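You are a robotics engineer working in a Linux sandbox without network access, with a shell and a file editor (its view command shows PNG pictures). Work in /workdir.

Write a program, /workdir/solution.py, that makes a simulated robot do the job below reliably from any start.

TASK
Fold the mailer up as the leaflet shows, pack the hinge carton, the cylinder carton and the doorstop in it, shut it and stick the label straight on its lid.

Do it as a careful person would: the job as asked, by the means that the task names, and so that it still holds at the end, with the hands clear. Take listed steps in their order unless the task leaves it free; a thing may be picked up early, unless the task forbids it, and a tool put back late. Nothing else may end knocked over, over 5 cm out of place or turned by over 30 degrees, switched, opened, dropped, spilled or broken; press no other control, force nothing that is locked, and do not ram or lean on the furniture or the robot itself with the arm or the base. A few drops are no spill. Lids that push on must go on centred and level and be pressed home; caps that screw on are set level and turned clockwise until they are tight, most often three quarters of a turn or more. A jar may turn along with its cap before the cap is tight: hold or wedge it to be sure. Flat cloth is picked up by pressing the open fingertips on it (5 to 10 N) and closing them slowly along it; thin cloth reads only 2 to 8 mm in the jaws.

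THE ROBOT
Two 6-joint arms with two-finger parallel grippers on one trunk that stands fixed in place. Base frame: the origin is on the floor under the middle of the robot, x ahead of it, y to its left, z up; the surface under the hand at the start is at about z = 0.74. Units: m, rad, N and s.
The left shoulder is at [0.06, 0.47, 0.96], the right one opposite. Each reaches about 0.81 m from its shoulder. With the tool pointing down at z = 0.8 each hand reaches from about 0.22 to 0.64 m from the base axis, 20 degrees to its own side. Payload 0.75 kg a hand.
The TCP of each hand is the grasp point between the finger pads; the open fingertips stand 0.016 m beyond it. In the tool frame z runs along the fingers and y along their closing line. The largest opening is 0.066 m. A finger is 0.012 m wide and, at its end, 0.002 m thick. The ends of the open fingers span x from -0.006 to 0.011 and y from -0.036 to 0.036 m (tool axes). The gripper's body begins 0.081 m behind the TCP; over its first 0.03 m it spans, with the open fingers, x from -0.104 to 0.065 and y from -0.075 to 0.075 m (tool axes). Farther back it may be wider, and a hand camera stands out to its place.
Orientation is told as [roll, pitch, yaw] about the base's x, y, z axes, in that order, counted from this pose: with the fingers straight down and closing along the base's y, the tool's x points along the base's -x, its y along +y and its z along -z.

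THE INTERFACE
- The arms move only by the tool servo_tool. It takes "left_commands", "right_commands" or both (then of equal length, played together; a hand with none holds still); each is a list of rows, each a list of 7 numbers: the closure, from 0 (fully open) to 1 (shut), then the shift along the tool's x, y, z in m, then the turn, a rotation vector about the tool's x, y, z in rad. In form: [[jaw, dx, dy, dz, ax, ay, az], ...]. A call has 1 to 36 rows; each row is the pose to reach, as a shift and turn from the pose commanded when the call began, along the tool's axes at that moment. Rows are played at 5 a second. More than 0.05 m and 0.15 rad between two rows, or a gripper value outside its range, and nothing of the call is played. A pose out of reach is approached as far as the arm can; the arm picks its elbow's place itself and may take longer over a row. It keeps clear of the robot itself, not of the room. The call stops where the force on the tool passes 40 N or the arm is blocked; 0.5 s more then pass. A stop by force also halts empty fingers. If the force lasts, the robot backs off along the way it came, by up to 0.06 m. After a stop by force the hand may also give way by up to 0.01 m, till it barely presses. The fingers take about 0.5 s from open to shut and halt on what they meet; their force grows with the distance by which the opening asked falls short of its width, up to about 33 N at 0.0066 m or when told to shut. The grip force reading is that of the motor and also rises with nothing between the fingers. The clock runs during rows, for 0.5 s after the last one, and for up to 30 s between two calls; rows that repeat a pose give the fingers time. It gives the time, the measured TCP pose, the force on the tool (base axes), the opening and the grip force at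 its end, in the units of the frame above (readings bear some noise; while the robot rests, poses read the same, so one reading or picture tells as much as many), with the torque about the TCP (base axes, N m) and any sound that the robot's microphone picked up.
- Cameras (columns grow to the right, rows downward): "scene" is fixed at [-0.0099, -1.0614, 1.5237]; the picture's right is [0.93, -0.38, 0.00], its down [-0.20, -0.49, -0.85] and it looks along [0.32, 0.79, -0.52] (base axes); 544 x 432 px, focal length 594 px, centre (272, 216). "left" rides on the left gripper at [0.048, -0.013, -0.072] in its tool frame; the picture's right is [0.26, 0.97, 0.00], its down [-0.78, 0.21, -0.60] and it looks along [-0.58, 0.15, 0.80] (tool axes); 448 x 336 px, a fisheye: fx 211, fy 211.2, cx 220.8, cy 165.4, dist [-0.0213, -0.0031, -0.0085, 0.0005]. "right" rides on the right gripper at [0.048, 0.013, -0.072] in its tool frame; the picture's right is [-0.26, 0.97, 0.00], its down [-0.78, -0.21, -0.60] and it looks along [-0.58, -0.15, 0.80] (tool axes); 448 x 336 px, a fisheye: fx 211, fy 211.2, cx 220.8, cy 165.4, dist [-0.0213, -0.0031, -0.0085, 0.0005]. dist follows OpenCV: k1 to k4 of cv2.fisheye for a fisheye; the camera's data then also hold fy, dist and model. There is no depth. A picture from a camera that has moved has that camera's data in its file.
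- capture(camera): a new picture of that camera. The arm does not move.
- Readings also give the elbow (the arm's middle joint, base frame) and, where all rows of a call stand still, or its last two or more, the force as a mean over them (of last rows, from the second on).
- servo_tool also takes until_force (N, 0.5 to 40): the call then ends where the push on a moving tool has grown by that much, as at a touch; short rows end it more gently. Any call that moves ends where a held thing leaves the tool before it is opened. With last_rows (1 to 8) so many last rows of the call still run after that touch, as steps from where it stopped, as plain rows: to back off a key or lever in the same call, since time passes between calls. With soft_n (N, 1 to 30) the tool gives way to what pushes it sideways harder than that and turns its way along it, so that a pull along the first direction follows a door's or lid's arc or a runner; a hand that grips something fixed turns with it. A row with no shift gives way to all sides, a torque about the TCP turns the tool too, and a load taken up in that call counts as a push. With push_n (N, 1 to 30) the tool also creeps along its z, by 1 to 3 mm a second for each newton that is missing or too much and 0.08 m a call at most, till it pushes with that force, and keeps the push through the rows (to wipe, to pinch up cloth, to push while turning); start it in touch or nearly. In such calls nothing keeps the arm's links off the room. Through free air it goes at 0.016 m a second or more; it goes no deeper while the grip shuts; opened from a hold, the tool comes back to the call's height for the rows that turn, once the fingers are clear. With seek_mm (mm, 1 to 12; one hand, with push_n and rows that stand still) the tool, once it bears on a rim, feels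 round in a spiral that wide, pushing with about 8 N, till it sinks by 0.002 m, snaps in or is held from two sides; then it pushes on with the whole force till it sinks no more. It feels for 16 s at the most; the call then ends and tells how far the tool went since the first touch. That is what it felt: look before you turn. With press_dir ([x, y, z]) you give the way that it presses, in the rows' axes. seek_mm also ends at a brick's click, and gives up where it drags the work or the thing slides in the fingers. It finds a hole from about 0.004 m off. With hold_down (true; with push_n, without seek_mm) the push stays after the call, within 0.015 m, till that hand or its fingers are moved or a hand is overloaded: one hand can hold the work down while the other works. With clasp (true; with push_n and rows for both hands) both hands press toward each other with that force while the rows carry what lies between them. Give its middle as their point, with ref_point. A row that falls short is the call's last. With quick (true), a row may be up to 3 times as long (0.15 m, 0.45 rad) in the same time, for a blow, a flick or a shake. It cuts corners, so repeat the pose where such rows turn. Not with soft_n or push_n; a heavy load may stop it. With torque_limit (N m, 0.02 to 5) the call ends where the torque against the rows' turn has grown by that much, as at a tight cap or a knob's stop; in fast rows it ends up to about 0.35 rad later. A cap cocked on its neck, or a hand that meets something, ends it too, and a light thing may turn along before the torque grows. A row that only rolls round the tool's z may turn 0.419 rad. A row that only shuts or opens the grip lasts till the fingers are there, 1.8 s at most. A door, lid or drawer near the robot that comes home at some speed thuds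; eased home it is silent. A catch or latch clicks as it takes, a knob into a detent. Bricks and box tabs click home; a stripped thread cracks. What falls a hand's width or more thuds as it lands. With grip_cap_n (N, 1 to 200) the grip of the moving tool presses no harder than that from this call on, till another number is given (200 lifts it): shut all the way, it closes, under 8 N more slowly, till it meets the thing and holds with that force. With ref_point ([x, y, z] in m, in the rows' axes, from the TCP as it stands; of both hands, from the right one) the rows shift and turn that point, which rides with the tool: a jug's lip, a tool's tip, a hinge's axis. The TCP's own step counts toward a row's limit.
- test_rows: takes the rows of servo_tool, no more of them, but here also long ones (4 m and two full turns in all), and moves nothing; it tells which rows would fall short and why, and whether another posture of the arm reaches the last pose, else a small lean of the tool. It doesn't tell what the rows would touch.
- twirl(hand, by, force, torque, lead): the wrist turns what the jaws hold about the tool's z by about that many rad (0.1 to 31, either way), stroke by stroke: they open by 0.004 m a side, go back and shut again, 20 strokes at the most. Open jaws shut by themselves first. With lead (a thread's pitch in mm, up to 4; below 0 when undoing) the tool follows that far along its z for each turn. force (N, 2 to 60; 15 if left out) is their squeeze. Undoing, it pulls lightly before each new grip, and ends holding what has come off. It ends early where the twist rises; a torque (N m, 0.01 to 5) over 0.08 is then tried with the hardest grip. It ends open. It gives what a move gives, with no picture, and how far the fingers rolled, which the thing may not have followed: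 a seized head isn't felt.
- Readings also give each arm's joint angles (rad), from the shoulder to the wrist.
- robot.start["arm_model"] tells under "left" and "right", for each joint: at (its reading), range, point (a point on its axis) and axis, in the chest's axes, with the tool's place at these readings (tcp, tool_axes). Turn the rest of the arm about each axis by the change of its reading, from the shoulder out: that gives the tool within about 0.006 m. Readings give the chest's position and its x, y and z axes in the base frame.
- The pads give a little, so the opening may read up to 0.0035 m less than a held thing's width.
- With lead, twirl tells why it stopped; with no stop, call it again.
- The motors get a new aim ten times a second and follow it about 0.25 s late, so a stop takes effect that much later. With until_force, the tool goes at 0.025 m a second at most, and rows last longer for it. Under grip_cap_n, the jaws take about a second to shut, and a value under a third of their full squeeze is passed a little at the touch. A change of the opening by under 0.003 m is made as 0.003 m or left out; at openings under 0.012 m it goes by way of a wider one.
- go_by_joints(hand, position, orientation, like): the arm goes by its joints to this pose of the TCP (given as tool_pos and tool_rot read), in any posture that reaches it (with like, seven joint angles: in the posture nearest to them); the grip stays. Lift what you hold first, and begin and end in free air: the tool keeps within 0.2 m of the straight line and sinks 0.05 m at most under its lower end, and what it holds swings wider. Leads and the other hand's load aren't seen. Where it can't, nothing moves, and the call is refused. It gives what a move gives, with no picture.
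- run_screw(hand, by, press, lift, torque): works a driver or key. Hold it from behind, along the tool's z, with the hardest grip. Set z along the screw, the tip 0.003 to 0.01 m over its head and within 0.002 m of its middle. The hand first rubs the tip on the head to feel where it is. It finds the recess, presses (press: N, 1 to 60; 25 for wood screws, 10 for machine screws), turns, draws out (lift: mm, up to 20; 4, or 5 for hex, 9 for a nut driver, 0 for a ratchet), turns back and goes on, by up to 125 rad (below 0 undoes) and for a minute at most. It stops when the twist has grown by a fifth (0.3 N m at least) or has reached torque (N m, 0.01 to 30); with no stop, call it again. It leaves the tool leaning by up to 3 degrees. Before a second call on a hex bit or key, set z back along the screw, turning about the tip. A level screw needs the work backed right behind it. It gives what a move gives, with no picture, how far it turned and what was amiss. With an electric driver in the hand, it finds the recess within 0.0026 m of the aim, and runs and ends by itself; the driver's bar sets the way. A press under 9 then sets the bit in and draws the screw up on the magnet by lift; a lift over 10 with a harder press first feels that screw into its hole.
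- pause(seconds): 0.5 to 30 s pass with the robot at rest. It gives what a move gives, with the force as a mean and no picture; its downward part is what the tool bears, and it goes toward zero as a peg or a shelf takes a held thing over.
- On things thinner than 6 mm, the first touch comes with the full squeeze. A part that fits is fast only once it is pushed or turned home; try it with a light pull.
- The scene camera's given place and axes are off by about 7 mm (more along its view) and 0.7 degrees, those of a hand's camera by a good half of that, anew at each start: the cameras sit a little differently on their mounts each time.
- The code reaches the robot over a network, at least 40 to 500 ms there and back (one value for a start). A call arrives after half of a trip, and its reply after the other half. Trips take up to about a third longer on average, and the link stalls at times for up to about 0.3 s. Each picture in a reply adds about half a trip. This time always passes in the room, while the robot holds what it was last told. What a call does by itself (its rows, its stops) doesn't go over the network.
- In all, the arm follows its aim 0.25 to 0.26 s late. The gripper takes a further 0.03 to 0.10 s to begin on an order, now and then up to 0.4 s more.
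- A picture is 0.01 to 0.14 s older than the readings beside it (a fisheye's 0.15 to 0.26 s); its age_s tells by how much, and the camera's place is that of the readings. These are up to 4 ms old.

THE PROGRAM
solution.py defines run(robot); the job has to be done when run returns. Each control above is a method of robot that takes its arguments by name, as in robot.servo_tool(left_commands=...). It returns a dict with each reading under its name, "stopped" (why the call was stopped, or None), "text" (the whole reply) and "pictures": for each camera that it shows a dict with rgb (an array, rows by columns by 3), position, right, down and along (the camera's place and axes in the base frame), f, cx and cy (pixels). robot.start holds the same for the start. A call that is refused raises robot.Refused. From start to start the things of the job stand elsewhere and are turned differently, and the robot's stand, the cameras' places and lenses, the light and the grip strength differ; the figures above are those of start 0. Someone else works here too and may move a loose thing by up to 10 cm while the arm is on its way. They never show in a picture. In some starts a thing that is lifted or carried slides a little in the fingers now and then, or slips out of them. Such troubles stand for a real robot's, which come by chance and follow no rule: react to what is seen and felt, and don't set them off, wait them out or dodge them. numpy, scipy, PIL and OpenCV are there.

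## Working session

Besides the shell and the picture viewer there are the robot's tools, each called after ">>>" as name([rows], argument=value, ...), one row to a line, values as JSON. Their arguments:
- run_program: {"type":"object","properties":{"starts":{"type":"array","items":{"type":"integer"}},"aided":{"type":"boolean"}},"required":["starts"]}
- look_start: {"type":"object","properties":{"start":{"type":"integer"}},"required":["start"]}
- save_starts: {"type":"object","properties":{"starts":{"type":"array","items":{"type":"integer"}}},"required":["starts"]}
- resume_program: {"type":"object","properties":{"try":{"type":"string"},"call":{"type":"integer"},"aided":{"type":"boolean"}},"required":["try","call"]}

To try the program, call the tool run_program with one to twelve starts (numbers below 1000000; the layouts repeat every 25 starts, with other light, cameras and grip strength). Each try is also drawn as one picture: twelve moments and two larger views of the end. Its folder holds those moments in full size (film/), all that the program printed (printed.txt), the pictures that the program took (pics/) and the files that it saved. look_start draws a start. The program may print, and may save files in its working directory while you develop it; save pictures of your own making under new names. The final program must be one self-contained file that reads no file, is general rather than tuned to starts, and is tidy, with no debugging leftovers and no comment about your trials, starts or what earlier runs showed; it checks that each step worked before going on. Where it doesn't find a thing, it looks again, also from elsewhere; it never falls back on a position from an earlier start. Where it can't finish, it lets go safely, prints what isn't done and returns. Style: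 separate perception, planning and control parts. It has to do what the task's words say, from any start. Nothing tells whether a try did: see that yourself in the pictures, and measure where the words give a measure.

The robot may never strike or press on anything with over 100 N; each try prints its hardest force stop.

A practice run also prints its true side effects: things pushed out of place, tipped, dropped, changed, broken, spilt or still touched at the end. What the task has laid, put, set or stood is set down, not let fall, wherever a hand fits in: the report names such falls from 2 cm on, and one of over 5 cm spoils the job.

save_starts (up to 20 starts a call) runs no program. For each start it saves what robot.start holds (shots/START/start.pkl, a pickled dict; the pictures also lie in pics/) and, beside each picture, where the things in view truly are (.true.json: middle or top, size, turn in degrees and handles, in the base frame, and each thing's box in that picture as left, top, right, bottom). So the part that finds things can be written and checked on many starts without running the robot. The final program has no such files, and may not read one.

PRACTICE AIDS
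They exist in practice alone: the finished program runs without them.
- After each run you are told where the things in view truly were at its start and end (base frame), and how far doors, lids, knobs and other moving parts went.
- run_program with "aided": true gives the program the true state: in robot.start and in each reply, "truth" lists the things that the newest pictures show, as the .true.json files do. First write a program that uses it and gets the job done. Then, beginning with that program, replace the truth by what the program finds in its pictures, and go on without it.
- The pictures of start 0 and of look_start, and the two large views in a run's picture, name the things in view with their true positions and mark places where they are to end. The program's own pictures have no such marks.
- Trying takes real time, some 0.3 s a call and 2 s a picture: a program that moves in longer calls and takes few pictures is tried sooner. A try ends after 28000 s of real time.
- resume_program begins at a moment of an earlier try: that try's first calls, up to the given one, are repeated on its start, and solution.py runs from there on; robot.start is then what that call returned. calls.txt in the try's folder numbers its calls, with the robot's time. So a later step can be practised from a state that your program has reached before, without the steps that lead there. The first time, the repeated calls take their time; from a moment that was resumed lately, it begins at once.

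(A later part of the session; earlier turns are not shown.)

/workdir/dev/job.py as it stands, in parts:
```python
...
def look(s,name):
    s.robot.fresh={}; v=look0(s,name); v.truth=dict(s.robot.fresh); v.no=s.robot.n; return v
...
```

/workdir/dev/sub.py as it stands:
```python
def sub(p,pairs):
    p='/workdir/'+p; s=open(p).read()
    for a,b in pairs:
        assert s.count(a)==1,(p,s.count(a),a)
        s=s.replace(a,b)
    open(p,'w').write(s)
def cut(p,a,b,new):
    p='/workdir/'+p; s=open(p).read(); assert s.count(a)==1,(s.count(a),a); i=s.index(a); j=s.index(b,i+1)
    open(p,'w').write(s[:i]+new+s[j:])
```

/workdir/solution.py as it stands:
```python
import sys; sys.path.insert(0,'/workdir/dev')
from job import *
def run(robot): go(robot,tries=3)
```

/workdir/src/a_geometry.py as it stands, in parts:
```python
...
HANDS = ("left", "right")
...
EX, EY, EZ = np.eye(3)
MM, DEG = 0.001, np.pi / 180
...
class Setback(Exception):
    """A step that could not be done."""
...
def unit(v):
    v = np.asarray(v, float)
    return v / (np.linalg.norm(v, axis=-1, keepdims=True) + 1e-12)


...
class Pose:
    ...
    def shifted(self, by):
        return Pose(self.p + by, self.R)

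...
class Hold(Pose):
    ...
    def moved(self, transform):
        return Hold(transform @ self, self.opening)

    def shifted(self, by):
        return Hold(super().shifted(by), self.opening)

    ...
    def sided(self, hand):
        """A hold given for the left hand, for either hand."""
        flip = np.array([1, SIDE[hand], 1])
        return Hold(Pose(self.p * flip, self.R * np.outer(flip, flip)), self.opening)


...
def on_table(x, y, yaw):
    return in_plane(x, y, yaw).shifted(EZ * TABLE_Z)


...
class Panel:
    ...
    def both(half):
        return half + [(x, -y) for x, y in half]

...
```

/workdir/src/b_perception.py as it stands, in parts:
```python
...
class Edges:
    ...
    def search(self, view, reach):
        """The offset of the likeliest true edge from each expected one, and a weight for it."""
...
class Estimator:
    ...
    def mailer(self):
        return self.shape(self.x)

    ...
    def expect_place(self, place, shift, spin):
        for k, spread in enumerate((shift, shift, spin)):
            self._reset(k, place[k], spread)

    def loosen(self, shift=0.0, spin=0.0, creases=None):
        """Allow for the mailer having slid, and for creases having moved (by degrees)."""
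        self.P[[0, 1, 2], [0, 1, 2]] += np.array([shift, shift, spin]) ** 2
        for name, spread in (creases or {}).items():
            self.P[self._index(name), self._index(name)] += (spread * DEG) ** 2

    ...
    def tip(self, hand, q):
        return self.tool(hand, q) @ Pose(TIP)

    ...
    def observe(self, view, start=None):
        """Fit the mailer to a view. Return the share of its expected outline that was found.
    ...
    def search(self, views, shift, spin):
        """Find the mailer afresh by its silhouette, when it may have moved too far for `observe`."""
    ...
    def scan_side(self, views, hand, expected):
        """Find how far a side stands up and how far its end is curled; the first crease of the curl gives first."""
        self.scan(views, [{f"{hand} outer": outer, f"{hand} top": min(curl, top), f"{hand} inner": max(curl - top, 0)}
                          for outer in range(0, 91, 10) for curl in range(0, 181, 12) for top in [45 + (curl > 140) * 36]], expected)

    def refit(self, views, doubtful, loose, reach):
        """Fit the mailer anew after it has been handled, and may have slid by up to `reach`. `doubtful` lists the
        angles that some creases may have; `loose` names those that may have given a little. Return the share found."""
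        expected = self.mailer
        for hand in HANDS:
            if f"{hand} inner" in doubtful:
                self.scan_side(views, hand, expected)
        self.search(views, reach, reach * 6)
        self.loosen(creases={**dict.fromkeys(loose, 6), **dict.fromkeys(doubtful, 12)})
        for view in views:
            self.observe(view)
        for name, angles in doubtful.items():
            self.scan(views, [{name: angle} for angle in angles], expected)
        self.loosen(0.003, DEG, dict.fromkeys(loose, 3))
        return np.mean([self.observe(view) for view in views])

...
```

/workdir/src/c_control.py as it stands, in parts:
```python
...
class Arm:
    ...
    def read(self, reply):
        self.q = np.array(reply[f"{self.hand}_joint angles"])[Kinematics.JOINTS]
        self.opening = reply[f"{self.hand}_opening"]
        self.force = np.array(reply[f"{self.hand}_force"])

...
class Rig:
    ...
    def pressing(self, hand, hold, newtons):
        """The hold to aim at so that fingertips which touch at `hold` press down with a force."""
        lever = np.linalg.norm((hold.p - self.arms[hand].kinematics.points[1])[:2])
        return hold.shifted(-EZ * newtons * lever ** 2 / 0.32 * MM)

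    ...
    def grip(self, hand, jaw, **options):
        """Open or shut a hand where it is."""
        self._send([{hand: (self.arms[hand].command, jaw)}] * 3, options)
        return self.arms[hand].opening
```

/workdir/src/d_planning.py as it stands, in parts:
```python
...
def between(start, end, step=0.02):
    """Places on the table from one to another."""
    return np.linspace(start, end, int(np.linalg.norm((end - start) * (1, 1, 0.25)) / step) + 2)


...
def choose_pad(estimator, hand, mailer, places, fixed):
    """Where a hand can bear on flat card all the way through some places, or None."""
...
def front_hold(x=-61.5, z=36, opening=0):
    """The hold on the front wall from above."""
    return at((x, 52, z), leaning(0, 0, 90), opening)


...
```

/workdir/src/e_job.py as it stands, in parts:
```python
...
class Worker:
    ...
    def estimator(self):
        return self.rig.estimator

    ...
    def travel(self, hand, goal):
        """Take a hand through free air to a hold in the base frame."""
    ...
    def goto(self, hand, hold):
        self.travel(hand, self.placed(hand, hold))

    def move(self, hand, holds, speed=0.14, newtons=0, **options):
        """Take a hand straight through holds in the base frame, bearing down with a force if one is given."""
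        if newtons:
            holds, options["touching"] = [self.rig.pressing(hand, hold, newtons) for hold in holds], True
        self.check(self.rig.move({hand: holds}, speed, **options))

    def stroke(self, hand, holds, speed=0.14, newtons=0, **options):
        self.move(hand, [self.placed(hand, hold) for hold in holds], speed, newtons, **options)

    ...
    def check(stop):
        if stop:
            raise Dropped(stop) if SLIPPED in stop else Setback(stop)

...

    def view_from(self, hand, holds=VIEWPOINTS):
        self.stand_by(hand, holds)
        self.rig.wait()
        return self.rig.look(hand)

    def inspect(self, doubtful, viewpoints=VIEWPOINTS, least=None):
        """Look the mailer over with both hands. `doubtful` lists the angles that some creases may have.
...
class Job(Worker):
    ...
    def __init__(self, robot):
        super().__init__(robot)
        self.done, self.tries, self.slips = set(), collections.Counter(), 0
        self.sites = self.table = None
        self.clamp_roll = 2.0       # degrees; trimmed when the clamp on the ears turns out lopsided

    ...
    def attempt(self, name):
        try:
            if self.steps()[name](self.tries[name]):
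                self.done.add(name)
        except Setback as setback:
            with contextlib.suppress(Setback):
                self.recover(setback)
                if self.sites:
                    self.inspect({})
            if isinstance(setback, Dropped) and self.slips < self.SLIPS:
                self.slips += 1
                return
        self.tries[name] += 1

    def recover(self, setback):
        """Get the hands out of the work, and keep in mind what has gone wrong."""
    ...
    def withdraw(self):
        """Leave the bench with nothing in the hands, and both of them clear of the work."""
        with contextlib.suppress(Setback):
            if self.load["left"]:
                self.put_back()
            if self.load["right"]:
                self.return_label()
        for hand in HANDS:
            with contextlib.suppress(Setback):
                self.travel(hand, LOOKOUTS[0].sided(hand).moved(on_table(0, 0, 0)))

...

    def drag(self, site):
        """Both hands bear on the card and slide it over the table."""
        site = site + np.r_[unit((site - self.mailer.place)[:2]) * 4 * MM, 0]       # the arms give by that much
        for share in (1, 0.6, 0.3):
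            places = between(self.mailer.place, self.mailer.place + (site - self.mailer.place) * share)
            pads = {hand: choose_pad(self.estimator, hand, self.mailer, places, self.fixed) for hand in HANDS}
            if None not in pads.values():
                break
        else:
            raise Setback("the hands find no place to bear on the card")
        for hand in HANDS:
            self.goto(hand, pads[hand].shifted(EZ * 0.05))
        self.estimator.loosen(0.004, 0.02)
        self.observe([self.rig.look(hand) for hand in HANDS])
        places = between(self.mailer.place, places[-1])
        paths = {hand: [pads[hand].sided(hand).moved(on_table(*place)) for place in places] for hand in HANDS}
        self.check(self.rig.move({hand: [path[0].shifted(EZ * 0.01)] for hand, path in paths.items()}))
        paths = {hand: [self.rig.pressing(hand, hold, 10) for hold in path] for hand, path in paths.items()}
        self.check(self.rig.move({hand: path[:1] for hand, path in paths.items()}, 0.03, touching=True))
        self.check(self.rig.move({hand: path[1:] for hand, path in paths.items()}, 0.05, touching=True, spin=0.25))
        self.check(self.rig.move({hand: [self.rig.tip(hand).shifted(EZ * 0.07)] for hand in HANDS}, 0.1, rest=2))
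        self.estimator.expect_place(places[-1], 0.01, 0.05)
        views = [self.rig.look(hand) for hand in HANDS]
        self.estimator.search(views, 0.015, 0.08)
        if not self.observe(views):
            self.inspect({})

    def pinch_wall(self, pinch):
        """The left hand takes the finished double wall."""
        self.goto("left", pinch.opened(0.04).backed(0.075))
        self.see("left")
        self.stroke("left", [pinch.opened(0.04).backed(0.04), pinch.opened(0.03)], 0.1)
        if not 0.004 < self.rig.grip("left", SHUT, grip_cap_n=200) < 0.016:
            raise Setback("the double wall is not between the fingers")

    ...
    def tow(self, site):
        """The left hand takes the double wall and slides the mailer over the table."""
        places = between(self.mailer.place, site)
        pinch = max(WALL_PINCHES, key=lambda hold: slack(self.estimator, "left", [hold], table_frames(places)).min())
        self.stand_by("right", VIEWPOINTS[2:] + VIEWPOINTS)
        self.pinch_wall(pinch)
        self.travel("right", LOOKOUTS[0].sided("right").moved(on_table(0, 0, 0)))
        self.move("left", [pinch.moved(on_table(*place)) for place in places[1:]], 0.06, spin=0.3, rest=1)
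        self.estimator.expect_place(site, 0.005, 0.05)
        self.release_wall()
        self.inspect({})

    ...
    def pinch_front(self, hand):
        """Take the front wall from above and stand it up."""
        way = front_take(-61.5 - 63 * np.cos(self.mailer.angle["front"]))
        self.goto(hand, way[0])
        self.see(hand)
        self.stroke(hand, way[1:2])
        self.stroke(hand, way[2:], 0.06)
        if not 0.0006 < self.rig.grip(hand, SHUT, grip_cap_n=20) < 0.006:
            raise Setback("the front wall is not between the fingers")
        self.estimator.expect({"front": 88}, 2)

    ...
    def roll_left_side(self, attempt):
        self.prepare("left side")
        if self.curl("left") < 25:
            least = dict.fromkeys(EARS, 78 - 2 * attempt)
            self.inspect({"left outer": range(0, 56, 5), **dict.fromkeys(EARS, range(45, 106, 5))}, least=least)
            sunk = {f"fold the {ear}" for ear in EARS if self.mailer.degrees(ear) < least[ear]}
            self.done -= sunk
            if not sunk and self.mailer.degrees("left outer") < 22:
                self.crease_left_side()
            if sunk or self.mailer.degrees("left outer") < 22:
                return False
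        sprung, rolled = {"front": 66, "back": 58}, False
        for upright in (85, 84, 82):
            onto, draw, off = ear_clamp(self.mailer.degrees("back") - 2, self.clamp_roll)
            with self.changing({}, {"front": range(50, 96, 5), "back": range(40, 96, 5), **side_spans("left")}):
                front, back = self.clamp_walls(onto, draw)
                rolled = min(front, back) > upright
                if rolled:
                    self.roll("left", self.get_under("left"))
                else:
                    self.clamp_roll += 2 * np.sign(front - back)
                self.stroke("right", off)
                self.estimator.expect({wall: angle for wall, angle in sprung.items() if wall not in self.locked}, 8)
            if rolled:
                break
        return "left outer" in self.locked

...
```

```bash
cd /workdir && sed -n '/^def slack/,/^class Flap/p' src/d_planning.py
```

```text
def slack(estimator, hand, holds, frames=None):
    """How freely an arm goes through some holds, from 0 (not at all) to 1; for each of some frames, if given."""
    p, R = np.array([hold.p for hold in holds]), np.array([hold.R for hold in holds])
    if frames is not None:
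        p, R = frames[0][:, None] + p @ frames[1].transpose(0, 2, 1), frames[1][:, None] @ R
    q = estimator.postures(hand, p, R)
    low, high = estimator.kinematics[hand].limits.T
    low = np.maximum(low, (-4, -4, Kinematics.STRAIGHT, -4, 0.2, -4))
    room = (np.minimum(q - low, high - q) / (0.3, 0.1, 0.35, 0.3, 0.2, 0.3)).min((-1, -2))
    return (room * (np.abs(np.diff(q, axis=-2)).max((-1, -2), initial=0) < 2.5)).clip(0, 1)


def leaflet_cloud(place):
    board = on_table(*place) @ Pose(R=turn(EY * 26 * DEG))
    return board(box_cloud(block((0, 0), (-215, 215), (0, 310))))


def feeder_cloud(label_place):
    body, tongue = block((-19, 108), (-62, 62), (0, 76)), block((-40, -19), (-31, 31), (75, 76))
    return on_table(*label_place)(np.vstack([box_cloud(body, 0.012), box_cloud(tongue, 0.012)]))


def thing_cloud(thing):
    x, y, z = thing.size / MM / (2, 2, 1)
    return thing.pose(thing.points if thing.round else box_cloud(block((-x, x), (-y, y), (0, z)), 0.008))


def stand_cloud(estimator):
    """The edge of the robot's stand, as near as it seems to either arm by its own readings."""
    errors = []
    for hand, kinematics in estimator.kinematics.items():
        low = at((260, 140, 30), leaning(-90, 45, 0)).sided(hand).moved(on_table(0, 0, 0))
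        q = estimator.postures(hand, low.p, low.R)
        errors.append((estimator.tool(hand, q)(-EZ * 0.08) - kinematics.forward(q)(-EZ * 0.08))[0])
    return box_cloud(block((157, 157), (-500, 500), (740, 845)), 0.015) + EX * max(*errors, 0.003)


def table_frames(places):
    """The origins and the axes of frames on the table, for an array of places (x, y, yaw)."""
    x, y, yaw = np.transpose(places)
    return np.column_stack([x, y, 0 * x + TABLE_Z]), Rotation.from_rotvec(yaw[:, None] * EZ).as_matrix()


class Work:
    """One way to do a step. `strokes` lists what the hands do, as (hand, holds laid out for the left hand);
    `shapes` lists the shapes that the mailer takes."""

    CELL, CORNER, SIZE = 6 * MM, np.array([-0.33, -0.48, 0.0]), (126, 160, 36)

    def __init__(self, strokes, shapes):
        self.strokes = [(hand, [hold.sided(hand) for hold in holds]) for hand, holds in strokes]
        self.shapes = shapes

    def distance(self):
        """For each cell round the mailer, how far off the room is that the work takes (mm)."""
        points = [folded(shape).cloud() - EZ * TABLE_Z for shape in self.shapes]
        shares = np.linspace(0, 1, 5)[:, None, None, None]
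        fingers, body = gripper_parts(0)[:4], np.vstack([box_cloud(part, 0.01) for part in gripper_parts(0)[4:]])
        fingers = [(part[:, None] * shares + part[None] * (1 - shares)).reshape(-1, 3) for part in fingers]
        for _, holds in self.strokes:
            for hold in holds[:1] + resample(holds[0], holds[1:] or holds, 0.08, 0.5):
                spread = [finger + EY * side * hold.opening / 2 for finger, side in zip(fingers, (1, 1, -1, -1))]
                points.append(hold(np.vstack(spread + [body])))
        free = np.ones(self.SIZE, bool)
        cells = np.round((np.vstack(points) - self.CORNER) / self.CELL).astype(int)
        cells[:, 2] = cells[:, 2].clip(0)
        free[tuple(cells[((cells >= 0) & (cells < self.SIZE)).all(1)].T)] = False
        return (distance_transform_edt(free) * self.CELL / MM).clip(0, 100).astype(np.uint8)

    def room(self, places, points):
        """How near the work comes to each point (columns), with the mailer at each place (rows)."""
        origins, axes = table_frames(places)
        cells = ((points - origins[:, None]) @ axes - self.CORNER) / self.CELL + EZ * 1e-3
        return map_coordinates(self.distance, np.moveaxis(cells, -1, 0), float, order=1, cval=100) * MM

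    def cost(self, estimator, places, fixed):
        """How awkward the work is with the mailer at each place; infinite where it cannot be done."""
        frames = table_frames(places)
        free = np.min([slack(estimator, hand, holds, frames) for hand, holds in self.strokes], 0)
        room = np.zeros(len(places))
        room[free > 0] = self.room(places[free > 0], fixed).min(1)
        cost = 3 * (1 - free) ** 2 + 4 * ((0.028 - room).clip(0) / 0.02) ** 2
        return np.where(room > 0.007, cost, np.inf)


class Sites:
    """Where the mailer should lie for each step, so that the arms reach and it is seldom moved."""

    GRID = np.mgrid[0.285:0.41:0.01, -0.08:0.19:0.015, -30:31:5].reshape(3, -1).T * (1, 1, DEG)
    SCALE, MOVE = np.array([0.04, 0.12, 25 * DEG]), 1.2

    def __init__(self, estimator, steps, fixed):
        self.estimator, self.steps, self.things, self.stand = estimator, steps, fixed, stand_cloud(estimator)
        self.shun_stand(0)

    def shun_stand(self, by):
        """Rate all places, keeping farther off the robot's stand than so far."""
        self.stand = self.stand + EX * by
        self.fixed = np.vstack([self.stand, *self.things])
        self.costs = {step: self.rate(step, self.GRID).min(0) for step in self.steps}

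    def rate(self, step, places):
        odd = 0.15 * (((places - (0.36, 0.02, 0)) / self.SCALE) ** 2).sum(1)
        return np.array([work.cost(self.estimator, places, self.fixed) + odd + 0.05 * k
                         for k, work in enumerate(self.steps[step])])

    def course(self, first, place, reluctance=0.0):
        """For a step and all that follow it: the mailer's place and the way to work there.
        `reluctance` adds to the cost of moving the mailer for that first step."""
        steps = list(self.steps)[list(self.steps).index(first):]
        places = np.vstack([place, self.GRID])
        values = [np.zeros(len(places))]
        for step in steps[::-1]:
            here = np.r_[self.rate(step, places[:1]).min(0), self.costs[step]].clip(0, 100)
            values.insert(0, here + np.minimum(values[0], values[0].min() + self.MOVE))
        k, course = 0, []
        for step, value in zip(steps, values):
            if value[k] > value.min() + self.MOVE + reluctance * (step == first):
                k = np.argmin(value + 0.1 * np.linalg.norm((places - places[k]) / self.SCALE, axis=1))
            course.append((places[k], self.steps[step][self.rate(step, places[k:k + 1]).argmin()]))
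        return course


def between(start, end, step=0.02):
    """Places on the table from one to another."""
    return np.linspace(start, end, int(np.linalg.norm((end - start) * (1, 1, 0.25)) / step) + 2)


def room_for(course, place, points):
    """How far each point stays from the mailer and the hands, all through a course."""
    room = np.full(len(points), 0.1)
    for site, work in course:
        room = np.minimum(room, work.room(site[None], points)[0])
        if (site != place).any():
            room = np.minimum(room, (work if "left top" in work.shapes[0] else BLANK).room(between(place, site), points).min(0))
        place = site
    return room


BLANK = Work([], [{}])


# Strokes are laid out for the left hand, in the mailer's frame, in mm and degrees.

def at(point, axes, opening=66.0, finger=0):
    """The hold that puts one fingertip (+1 or -1 along the tool's y), or their middle, at a point."""
    middle = np.asarray(point, float) - axes[:, 1] * finger * opening / 2
    return Hold(Pose(middle * MM, axes), opening * MM)


def lowest(hold):
    return hold(np.vstack(gripper_parts(hold.opening)))[:, 2].min()


def resting(hold, z):
    """The same hold at the height at which its lowest point is at z."""
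    return hold.shifted(EZ * (z * MM - lowest(hold)))


def folded(angles):
    """The mailer in its own frame (on the table), with some creases folded by degrees."""
    return Mailer((0, 0, 0), {hinge: angles.get(hinge, 0) * DEG for hinge in HINGES})


def on_panel(name, angles, point, axes=np.eye(3)):
    """A pose that rides on a panel, given as if the blank lay flat."""
    shape = folded(angles)
    return shape.base.inverse() @ shape.frame[name] @ Pose(np.array(point) * MM, axes)


def rolled_side(hand):
    return {f"{hand} {part}": angle for part, angle in (("front ear", 90), ("back ear", 90), ("outer", 90), ("top", 81), ("inner", 99))}


def side_spans(hand):
    """The angles that a side may have after a roll that has not clicked."""
    return {f"{hand} outer": range(0, 96, 5), f"{hand} inner": range(0, 111, 5)}


WALLS_UP = {"front": 60, "back": 50, "lid": -8}
HALF_TRAY = {"front": 90, "back": 90, "lid": -1, **rolled_side("left")}
TRAY = {**HALF_TRAY, **rolled_side("right")}
SHUT_LID = {"lid": 91, "tuck": 89, "left wing": 89, "right wing": 89}

LOOKOUTS = [at((370, 340, 230), leaning(0, 0, 0)), at((450, 320, 210), leaning(0, 0, -50))]
SEARCHES = [at((300, 470, 200), leaning(0, 0, 0)), at((380, 180, 260), leaning(0, 10, -30)), at((420, 330, 200), leaning(0, 0, -170))]
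CALIBRATION = [at(point, leaning(*lean)) for point, lean in (
    ((0, 170, 170), (0, 0, -20)), ((-20, 160, 110), (-60, 30, -90)), ((20, 150, 100), (-90, 30, -20)),
    ((90, 130, 110), (-30, 25, -140)), ((-50, 140, 80), (0, 15, 10)))]
VIEWPOINTS = [at((-45, 150, 160), leaning(-70, 15, -60)), at((-60, 190, 120), leaning(-60, 30, -40)),
              at((0, 200, 150), leaning(-90, 20, -100))]
PADS = [resting(at((x, y, 0), leaning(-55, tilt, looking)), 2.8) for tilt in (0, 18)
        for x, y in ((0, 125), (0, 165), (35, 135), (30, 200), (-20, 75), (95, 128), (190, 112)) for looking in (-20, 20, -60)]


def choose_pad(estimator, hand, mailer, places, fixed):
    """Where a hand can bear on flat card all the way through some places, or None."""
    frames, obstacles, rated = table_frames(places), Obstacles(fixed), []
    card = mailer.base.inverse()(mailer.cloud())
    standing = Obstacles([mailer.base(card[card[:, 2] > 0.008])])
    for k, pad in enumerate(PADS):
        pad = pad.sided(hand)
        if pad.p[0] < 0.06 or mailer.degrees("back") < 5:
            free = slack(estimator, hand, [pad.shifted(EZ * z) for z in (-0.01, 0.07)], frames).min()
            room = min(*(obstacles.clearance(pad.moved(on_table(*place)), False) for place in places[[0, -1]]),
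                       *(standing.clearance(pad.shifted(EZ * z).moved(mailer.base), False) for z in (0, 0.03, 0.06)))
            if free > 0.02 and room > 0.008:
                rated.append((0.02 * k + (1 - free) ** 2 + max(0.035 - room, 0) * 50, k))
    return PADS[min(rated)[1]] if rated else None


def side_hold(y):
    """Open fingertips that bear on the flat side, to keep the mailer in place."""
    return resting(at((0, y, 0), leaning(-90, 2, 90)), 2.8)


class Flap:
```

```bash
cd /workdir && python - <<'E'
import sys; sys.path.insert(0,'dev')
from sub import *
sub('src/e_job.py',[
("self.clamp_roll = 2.0 ","self.clamp_roll = 0.5 "),
("""        if not 0.0006 < self.rig.grip(hand, SHUT, grip_cap_n=20) < 0.006:
            raise Setback("the front wall is not between the fingers")
""","""        if self.rig.grip(hand, SHUT, grip_cap_n=20) > 0.004:        # wedged aslant; a lift lets it straighten
            self.stroke(hand, [front_hold(-66, 46), front_hold(-66)], 0.04, rest=2)
        if not 0.0006 < self.rig.arms[hand].opening < 0.006:
            raise Setback("the front wall is not between the fingers")
"""),
("""        for upright in (85, 84, 82):
""","""        for least, most in ((85, 91.5), (84, 91.8), (83, 92.2), (82, 94)):     # past upright, the wing is in the way
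"""),
("rolled = min(front, back) > upright","rolled = least < min(front, back) and back < most"),
("self.clamp_roll += 2 * np.sign(front - back)","self.clamp_roll += np.clip(0.7 * (front - back), -2.5, 2.5)"),
("""        except Setback as setback:
            with contextlib.suppress(Setback):
                self.recover(setback)""","""        except (Setback, ValueError) as setback:        # the latter where a search has nothing to choose from
            with contextlib.suppress(Setback, ValueError):
                self.recover(setback)"""),
])
cut('src/e_job.py','    def drag(self, site):','    def pinch_wall(','''    def drag(self, site):
        """The hands bear on the card and slide it over the table; only one, if there is no place for both."""
        site = site + np.r_[unit((site - self.mailer.place)[:2]) * 4 * MM, 0]       # the arms give by that much
        for hands, share in itertools.product((HANDS, ["right"], ["left"]), (1, 0.6, 0.3)):
            places = between(self.mailer.place, self.mailer.place + (site - self.mailer.place) * share)
            pads = {hand: choose_pad(self.estimator, hand, self.mailer, places, self.fixed) for hand in hands}
            if None not in pads.values():
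                break
        else:
            raise Setback("the hands find no place to bear on the card")
        for hand in HANDS:
            self.goto(hand, pads[hand].shifted(EZ * 0.05)) if hand in pads else self.stand_back(hand)
        self.estimator.loosen(0.004, 0.02)
        self.observe([self.rig.look(hand) for hand in pads])
        places = between(self.mailer.place, places[-1])
        paths = {hand: [pad.sided(hand).moved(on_table(*place)) for place in places] for hand, pad in pads.items()}
        self.check(self.rig.move({hand: [path[0].shifted(EZ * 0.01)] for hand, path in paths.items()}))
        paths = {hand: [self.rig.pressing(hand, hold, 10) for hold in path] for hand, path in paths.items()}
        self.check(self.rig.move({hand: path[:1] for hand, path in paths.items()}, 0.03, touching=True))
        self.check(self.rig.move({hand: path[1:] for hand, path in paths.items()}, 0.05, touching=True, spin=0.25))
        self.check(self.rig.move({hand: [self.rig.tip(hand).shifted(EZ * 0.07)] for hand in pads}, 0.1, rest=2))
        self.estimator.expect_place(places[-1], 0.01, 0.05)
        views = [self.rig.look(hand) for hand in pads]
        self.estimator.search(views, 0.015, 0.08)
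        if len(pads) < 2 or not self.observe(views):
            self.inspect({})

''')
p='/workdir/src/e_job.py'; s=open(p).read()
s=s.replace('''            self.goto(hand, pads[hand].shifted(EZ * 0.05)) if hand in pads else self.stand_back(hand)
''','''            if hand in pads:
                self.goto(hand, pads[hand].shifted(EZ * 0.05))
            else:
                self.stand_back(hand)
''')
print(s.count('self.travel("right", LOOKOUTS[0].sided("right").moved(on_table(0, 0, 0)))'))
s=s.replace('self.travel("right", LOOKOUTS[0].sided("right").moved(on_table(0, 0, 0)))','self.stand_back("right")')
s=s.replace('self.travel(hand, LOOKOUTS[0].sided(hand).moved(on_table(0, 0, 0)))','self.stand_back(hand)')
s=s.replace('''    def view_from(self''','''    def stand_back(self, hand):
        self.travel(hand, LOOKOUTS[0].sided(hand).moved(on_table(0, 0, 0)))

    def view_from(self''')
open(p,'w').write(s)
sub('src/b_perception.py',[("""        for hand in HANDS:
            if f"{hand} inner" in doubtful:
                self.scan_side(views, hand, expected)
        self.search(views, reach, reach * 6)
        self.loosen(creases={**dict.fromkeys(loose, 6), **dict.fromkeys(doubtful, 12)})
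        for view in views:
            self.observe(view)
""","""        sides = [hand for hand in HANDS if f"{hand} inner" in doubtful]
        for _ in range(1 + len(sides)):
            for hand in sides:
                self.scan_side(views, hand, expected)
            self.search(views, reach, reach * 6)
            self.loosen(creases={**dict.fromkeys(loose, 6), **dict.fromkeys(doubtful, 12)})
            for view in views:
                self.observe(view)
""")])
E
head -40 src/a_geometry.py; cat dev/refit.py; cd /tmp; python /workdir/dev/refit.py 'roll_(left|right)_side:5[79]' '095*' 2>&1 | cut -c1-200 | tail -40
```

```text
3
"""Fold a roll-end mailer, pack three things in it, shut it and stick a label on its lid.

Parts: geometry (arms, cameras, the card), perception, control, planning, and the job itself.
Lengths are in metres and angles in radians, unless a name or a comment says mm or degrees.
"""
import collections
import contextlib
import functools
import heapq
import re

import cv2
import numpy as np
from scipy.ndimage import distance_transform_edt, gaussian_filter, map_coordinates
from scipy.spatial import ConvexHull, cKDTree
from scipy.spatial.transform import Rotation

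# ======================================================================================
# Geometry
# ======================================================================================

HANDS = ("left", "right")
SIDE = {"left": 1, "right": -1}
OTHER = {"left": "right", "right": "left"}
EX, EY, EZ = np.eye(3)
MM, DEG = 0.001, np.pi / 180
TABLE_Z = 0.74
TOOL_DOWN = np.diag([-1.0, 1.0, -1.0])
TIP = np.array([5.0, 0.0, 16.0]) * MM       # the point between the fingertips, from the TCP
MAX_OPENING = 0.066


class Setback(Exception):
    """A step that could not be done."""


class Dropped(Setback):
    """A thing has slipped out of the hand."""


"""dev: rerun recorded inspections against the truth.  refit.py kind [run glob]"""
import sys; sys.path.insert(0,'/workdir/dev')
from job import *
import job as J, multiprocessing as mp
J.log=lambda *a,**k:None
def gains(run,name,c={}):
    if int(run.split('/')[-1][:3])>78: return 1.0
    return colour_gains(cv2.imread(f'{run}/pics/000_{name}.png')[...,::-1])
def one(f):
    views,prior,est,who,ok=pickle.load(open(f,'rb'))
    if not who.startswith('inspect') or not re.search(sys.argv[1],who): return
    est.x,est.P=prior[0].copy(),prior[1].copy(); m=est.mailer
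    for v in views:
        d=v.__getstate__(); d['rgb']=(v.rgb*gains(os.path.dirname(f),v.name)).clip(0,255); v.__setstate__(d); est.place(v)
    if hasattr(est,'args'): doubtful,loose,reach=est.args
    else:
        loose=[n for n in HINGES if abs(m.degrees('back' if n=='lid' else n))>3 and est.doubt(n)>1.01 or (n in EARS+['front','back','lid'] and m.degrees('left inner')<60 and abs(m.degrees('back' if n=='lid' else n))>3)]; reach=.012
        new=[n for n in HINGES if abs(est.doubt(n)-6)<1e-6]
        if 'fold_ear' in who or 'fold_wing' in who: doubtful={n:np.arange(-10,m.degrees(n)+15,5) for n in new}
        elif 'roll_left' in who and 'clamp' not in who and 'crease' not in who and m.degrees('left inner')<60: doubtful={"left outer": range(0, 56, 5), **dict.fromkeys(EARS, range(45, 106, 5))}
        elif 'clamp' in who: doubtful={"front": range(60, 96, 5), "back": range(45, 96, 5)}; reach=.004
        elif 'fold_wall' in who: doubtful={n:np.arange(-10,77,5) if n in('front','back') else range(-30,41,5) for n in new}
        elif 'fold_tuck' in who: doubtful={n:np.arange(-10,m.degrees(n)+15,5) for n in new}
        else: doubtful={}
    T={}
    for v in views: T.update(v.truth or {})
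    A=tangles(T); r=refit0(est,views,doubtful,loose,reach)
    return f[14:-4].replace('_start','/').replace('/obs_0',':'),r,{n:(est.mailer.degrees(n),A[n],n in doubtful) for n in set(doubtful)|set(loose) if n in A}
if __name__=='__main__':
    R=[r for r in mp.Pool(2).map(one,sorted(glob.glob(f'/workdir/runs/{sys.argv[2] if len(sys.argv)>2 else "07[45]"}*/obs_*.pkl')),4) if r]
    E=collections.defaultdict(list)
    for f,r,d in R:
        bad=[f'{AB(n)}={e:.0f}/{t:.0f}' for n,(e,t,k) in d.items() if abs(e-t)>6]
        for n,(e,t,k) in d.items(): E[AB(n)].append(e-t)
        if bad or r<.6: print(f,f'{r:.2f}',*bad,end='; ')
    print('\n',len(R),'share',np.mean([r[1] for r in R]).round(3),*[f'{n}:{np.median(e):.1f}~{np.sqrt(np.mean(np.square(e))):.1f}' for n,e in sorted(E.items())])
095/135:262 0.65 RbE=87/94; 095/137:306 0.72 RbE=86/95; 095/139:285 0.73 RbE=85/94; 095/139:340 0.66 RfE=78/70 LfE=89/83; 095/139:353 0.70 Ltop=66/38 RfE=79/72 Li=39/69; 095/139:374 0.65 RfE=74/66 LfE
 26 share 0.749 LbE:1.2~1.4 LfE:5.7~5.9 Li:-2.2~12.5 Lo:0.1~0.8 Ltop:2.5~11.9 RbE:-0.2~4.1 RfE:2.2~3.4 b:0.7~1.3 f:-0.5~1.2 lid:-1.3~2.0
```

```bash
cd /workdir && sed -i 's/^import heapq$/import heapq\nimport itertools/' src/a_geometry.py && cat > dev/build.py <<'E'
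import glob
parts=[open(f).read().strip('\n') for f in sorted(glob.glob('/workdir/src/[a-z]_*.py'))]
open('/workdir/solution.py','w').write('\n\n\n'.join(parts)+'\n')
E
python dev/build.py && cd /tmp && time python -c "
import sys; sys.path.insert(0,'/workdir'); import solution" && rm -rf /workdir/__pycache__; wc /workdir/solution.py
```

```text
  2738  15979 135544 /workdir/solution.py
real	0m0.579s
user	0m0.710s
sys	0m0.042s
```

>>> run_program(starts=[300,302,303,304,305,306,308,309,313,315,318,322])

```text
start 300: the program ran to its end; ended at 1181 s after 525 calls; force stops 0; side effects: none; picture: runs/096_start300/film.png
truly, at the start (base frame, m): mailer middle [0.322, -0.031, 0.741], turned -95.0 degrees; hinge carton middle [0.522, 0.21, 0.749], turned -112.0 degrees; mailer inside top [0.326, -0.032, 0.743], turned -95.0 degrees; cylinder carton middle [0.523, 0.382, 0.75], turned -152.0 degrees; doorstop middle [0.622, 0.115, 0.75], turned 72.0 degrees; label middle [0.439, -0.427, 0.815], turned -103.0 degrees; mailer left wall top middle [0.339, 0.138, 0.741], turned to 0.0 degrees (shut 90.0, open 0.0); mailer left outer wall middle [0.335, 0.103, 0.741], turned to 0.0 degrees (shut 90.0, open 0.0); mailer left inner wall middle [0.342, 0.172, 0.741], turned to 0.0 degrees (shut 90.0, open 0.0); mailer left front ear middle [0.243, 0.104, 0.741], turned to -0.0 degrees (shut 90.0, open 0.0); mailer left back ear middle [0.426, 0.087, 0.741], turned to 0.0 degrees (shut 90.0, open 0.0); mailer front wall middle [0.23, -0.023, 0.741], turned to 0.0 degrees (shut 90.0, open 0.0); mailer right front ear middle [0.219, -0.15, 0.741], turned to -0.0 degrees (shut 90.0, open 0.0); mailer right outer wall middle [0.31, -0.166, 0.741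], turned to 0.0 degrees (shut 90.0, open 0.0); mailer right wall top middle [0.306, -0.2, 0.741], turned to 0.0 degrees (shut 90.0, open 0.0); mailer back wall middle [0.415, -0.04, 0.741], turned to -0.0 degrees (shut 90.0, open 0.0)
truly, at the end (base frame, m): mailer inside top [0.37, -0.005, 0.743], turned -92.0 degrees; label middle [0.366, -0.021, 0.804], turned -92.0 degrees; label feeder middle [0.481, -0.437, 0.777], turned -103.0 degrees; mailer right wall top middle [0.363, -0.105, 0.805], turned to 80.2 degrees (shut 90.0, open 0.0); mailer left wall top middle [0.369, 0.095, 0.805], turned to 81.2 degrees (shut 90.0, open 0.0); mailer right outer wall middle [0.363, -0.108, 0.773], turned to 89.6 degrees (shut 90.0, open 0.0); mailer right inner wall middle [0.363, -0.101, 0.775], turned to 99.0 degrees (shut 90.0, open 0.0); mailer right lid wing middle [0.364, -0.097, 0.779], turned to 89.1 degrees (shut 90.0, open 0.0); mailer left outer wall middle [0.369, 0.099, 0.773], turned to 89.6 degrees (shut 90.0, open 0.0); mailer left lid wing middle [0.369, 0.087, 0.779], turned to 89.1 degrees (shut 90.0, open 0.0); mailer lid middle [0.367, -0.005, 0.802], turned to 91.5 degrees (shut 90.0, open 0.0); mailer back wall middle [0.427, -0.007, 0.773], turned to 90.7 degrees (shut 90.0, open 0.0); mailer tuck flap middle [0.307, -0.003, 0.772], turned to 88.1 degrees (shut 90.0, open 0.0); mailer front wall middle [0.304, -0.003, 0.773], turned to 89.3 degrees (shut 90.0, open 0.0)
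truly, parts that move: mailer left wall top turns from 90 (shut) to 0 (open) degrees: 0 at the start, -0.2 to 99.4 on the way, 81.2 at the end; mailer left outer wall turns from 90 (shut) to 0 (open) degrees: 0 at the start, 0 to 90.4 on the way, 89.6 at the end; mailer left inner wall turns from 90 (shut) to 0 (open) degrees: 0 at the start, 0 to 109.5 on the way, 98.1 at the end; mailer left front ear turns from 90 (shut) to 0 (open) degrees: -0 at the start, -28.3 to 158.8 on the way, 89.5 at the end; mailer left back ear turns from 90 (shut) to 0 (open) degrees: 0 at the start, -2 to 161.3 on the way, 89.6 at the end; mailer front wall turns from 90 (shut) to 0 (open) degrees: 0 at the start, -0.6 to 90.3 on the way, 89.3 at the end; mailer right front ear turns from 90 (shut) to 0 (open) degrees: -0 at the start, -2.7 to 168.1 on the way, 89.5 at the end; mailer right outer wall turns from 90 (shut) to 0 (open) degrees: 0 at the start, -0.1 to 90.4 on the way, 89.6 at the end
The mailer is folded, packed, shut and labelled.

start 302: the program ran to its end; ended at 1342 s after 518 calls; force stops 0; side effects: none; picture: runs/096_start302/film.png
truly, at the start (base frame, m): mailer middle [0.269, -0.082, 0.741], turned -65.0 degrees; hinge carton middle [0.473, 0.148, 0.749], turned 178.0 degrees; mailer inside top [0.272, -0.08, 0.743], turned -65.0 degrees; cylinder carton middle [0.525, 0.224, 0.75], turned 178.0 degrees; doorstop middle [0.324, 0.415, 0.75], turned 164.0 degrees; label middle [0.458, -0.363, 0.815], turned -69.0 degrees; mailer back wall middle [0.353, -0.043, 0.741], turned to -0.0 degrees (shut 90.0, open 0.0); mailer front wall middle [0.184, -0.121, 0.741], turned to 0.0 degrees (shut 90.0, open 0.0); mailer right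 outer wall middle [0.325, -0.205, 0.741], turned to 0.0 degrees (shut 90.0, open 0.0); mailer left outer wall middle [0.212, 0.041, 0.741], turned to 0.0 degrees (shut 90.0, open 0.0); mailer left lid wing middle [0.389, 0.1, 0.741], turned to 0.0 degrees (shut 90.0, open 0.0); mailer right back ear middle [0.405, -0.159, 0.741], turned to 0.0 degrees (shut 90.0, open 0.0); mailer left back ear middle [0.299, 0.072, 0.741], turned to 0.0 degrees (shut 90.0, open 0.0); mailer right front ear middle [0.238, -0.236, 0.741], turned to -0.0 degrees (shut 90.0, open 0.0); mailer right wall top middle [0.339, -0.236, 0.741], turned to 0.0 degrees (shut 90.0, open 0.0); mailer lid middle [0.436, -0.005, 0.741], turned to -0.0 degrees (shut 90.0, open 0.0)
truly, at the end (base frame, m): mailer middle [0.382, 0.0, 0.741], turned -104.0 degrees; hinge carton middle [0.606, 0.313, 0.749], turned -120.0 degrees; mailer inside top [0.385, -0.001, 0.743], turned -104.0 degrees; cylinder carton middle [0.518, 0.418, 0.75], turned -30.0 degrees; doorstop middle [0.324, 0.415, 0.75], turned 164.0 degrees; label middle [0.458, -0.363, 0.815], turned -69.0 degrees; label feeder middle [0.498, -0.347, 0.777], turned -69.0 degrees; mailer right lid wing middle [0.483, -0.145, 0.842], turned to 0.7 degrees (shut 90.0, open 0.0); mailer right inner wall middle [0.331, -0.198, 0.742], turned to 0.0 degrees (shut 90.0, open 0.0); mailer left wall top middle [0.418, 0.14, 0.792], turned to 38.5 degrees (shut 90.0, open 0.0); mailer left inner wall middle [0.411, 0.113, 0.809], turned to 67.9 degrees (shut 90.0, open 0.0); mailer right wall top middle [0.34, -0.165, 0.742], turned to -0.0 degrees (shut 90.0, open 0.0); mailer right back ear middle [0.411, -0.118, 0.782], turned to 75.9 degrees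 (shut 90.0, open 0.0); mailer left front ear middle [0.361, 0.111, 0.78], turned to 84.4 degrees (shut 90.0, open 0.0); mailer left outer wall middle [0.412, 0.12, 0.765], turned to 48.6 degrees (shut 90.0, open 0.0); mailer right outer wall middle [0.348, -0.131, 0.742], turned to 0.0 degrees (shut 90.0, open 0.0)
truly, parts that move: mailer back wall turns from 90 (shut) to 0 (open) degrees: -0 at the start, -0.2 to 88.5 on the way, 54.5 at the end; mailer front wall turns from 90 (shut) to 0 (open) degrees: 0 at the start, -0.5 to 89.4 on the way, 68.2 at the end; mailer right outer wall turns from 90 (shut) to 0 (open) degrees: 0 at the start, -0.1 to 2.6 on the way, 0 at the end; mailer left outer wall turns from 90 (shut) to 0 (open) degrees: 0 at the start, -0.2 to 90.4 on the way, 48.6 at the end; mailer left lid wing turns from 90 (shut) to 0 (open) degrees: 0 at the start, 0 to 1.2 on the way, 1.1 at the end; mailer right back ear turns from 90 (shut) to 0 (open) degrees: 0 at the start, -1.8 to 167.6 on the way, 75.9 at the end; mailer left back ear turns from 90 (shut) to 0 (open) degrees: 0 at the start, -28.3 to 162.9 on the way, 84 at the end; mailer right front ear turns from 90 (shut) to 0 (open) degrees: -0 at the start, -2.8 to 169.6 on the way, 71.2 at the end
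Setback: the right arm cannot reach [ 0.324 -0.073  0.792].
Setback: the right arm cannot reach [ 0.326 -0.075  0.792].
Setback: the right arm cannot reach [ 0.329 -0.074  0.792].
Setback: the right arm cannot reach [ 0.332 -0.074  0.792].
Setback: the right arm cannot reach [ 0.337 -0.074  0.792].
Setback: the right arm cannot reach [ 0.341 -0.073  0.792].
Setback: the right arm cannot reach [ 0.344 -0.073  0.792].
Setback: the right arm cannot reach [ 0.348 -0.072  0.791].
Setback: the right arm cannot reach [ 0.35  -0.071  0.791].
Not done: roll the left side, roll the right side, pack the hinge carton, pack the cylinder carton, pack the doorstop, fold the left wing, fold the right wing, fold the tuck flap, shut the lid, stick the label on.

start 303: the program ran to its end; ended at 1044 s after 554 calls; force stops 0; side effects: none; picture: runs/096_start303/film.png
truly, at the start (base frame, m): mailer middle [0.36, -0.127, 0.741], turned -123.0 degrees; hinge carton middle [0.413, 0.267, 0.749], turned -54.0 degrees; mailer inside top [0.363, -0.129, 0.743], turned -123.0 degrees; cylinder carton middle [0.3, 0.192, 0.75], turned -23.0 degrees; doorstop middle [0.287, 0.314, 0.75], turned -109.0 degrees; label middle [0.318, -0.482, 0.815], turned -95.0 degrees; mailer front wall middle [0.282, -0.077, 0.741], turned to 0.0 degrees (shut 90.0, open 0.0); mailer left front ear middle [0.352, 0.029, 0.741], turned to -0.0 degrees (shut 90.0, open 0.0); mailer left inner wall middle [0.471, 0.044, 0.741], turned to 0.0 degrees (shut 90.0, open 0.0); mailer left wall top middle [0.452, 0.015, 0.741], turned to 0.0 degrees (shut 90.0, open 0.0); mailer back wall middle [0.438, -0.178, 0.741], turned to -0.0 degrees (shut 90.0, open 0.0); mailer right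 outer wall middle [0.286, -0.241, 0.741], turned to 0.0 degrees (shut 90.0, open 0.0); mailer right front ear middle [0.214, -0.184, 0.741], turned to -0.0 degrees (shut 90.0, open 0.0); mailer left outer wall middle [0.433, -0.014, 0.741], turned to 0.0 degrees (shut 90.0, open 0.0); mailer right wall top middle [0.267, -0.27, 0.741], turned to 0.0 degrees (shut 90.0, open 0.0); mailer right back ear middle [0.367, -0.284, 0.741], turned to 0.0 degrees (shut 90.0, open 0.0)
truly, at the end (base frame, m): mailer inside top [0.386, -0.002, 0.743], turned -90.0 degrees; label middle [0.378, -0.027, 0.804], turned -91.0 degrees; label feeder middle [0.361, -0.485, 0.777], turned -95.0 degrees; mailer right wall top middle [0.381, -0.103, 0.805], turned to 82.5 degrees (shut 90.0, open 0.0); mailer left wall top middle [0.383, 0.098, 0.805], turned to 82.0 degrees (shut 90.0, open 0.0); mailer right outer wall middle [0.381, -0.106, 0.773], turned to 89.6 degrees (shut 90.0, open 0.0); mailer right inner wall middle [0.381, -0.099, 0.774], turned to 96.8 degrees (shut 90.0, open 0.0); mailer right lid wing middle [0.382, -0.095, 0.779], turned to 89.1 degrees (shut 90.0, open 0.0); mailer left outer wall middle [0.383, 0.101, 0.773], turned to 89.6 degrees (shut 90.0, open 0.0); mailer left inner wall middle [0.383, 0.094, 0.774], turned to 97.3 degrees (shut 90.0, open 0.0); mailer left lid wing middle [0.383, 0.09, 0.779], turned to 89.1 degrees (shut 90.0, open 0.0); mailer lid middle [0.383, -0.002, 0.802], turned to 91.5 degrees (shut 90.0, open 0.0); mailer front wall middle [0.32, -0.002, 0.773], turned to 89.4 degrees (shut 90.0, open 0.0); mailer tuck flap middle [0.323, -0.002, 0.772], turned to 88.1 degrees (shut 90.0, open 0.0); mailer back wall middle [0.443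, -0.003, 0.773], turned to 90.7 degrees (shut 90.0, open 0.0)
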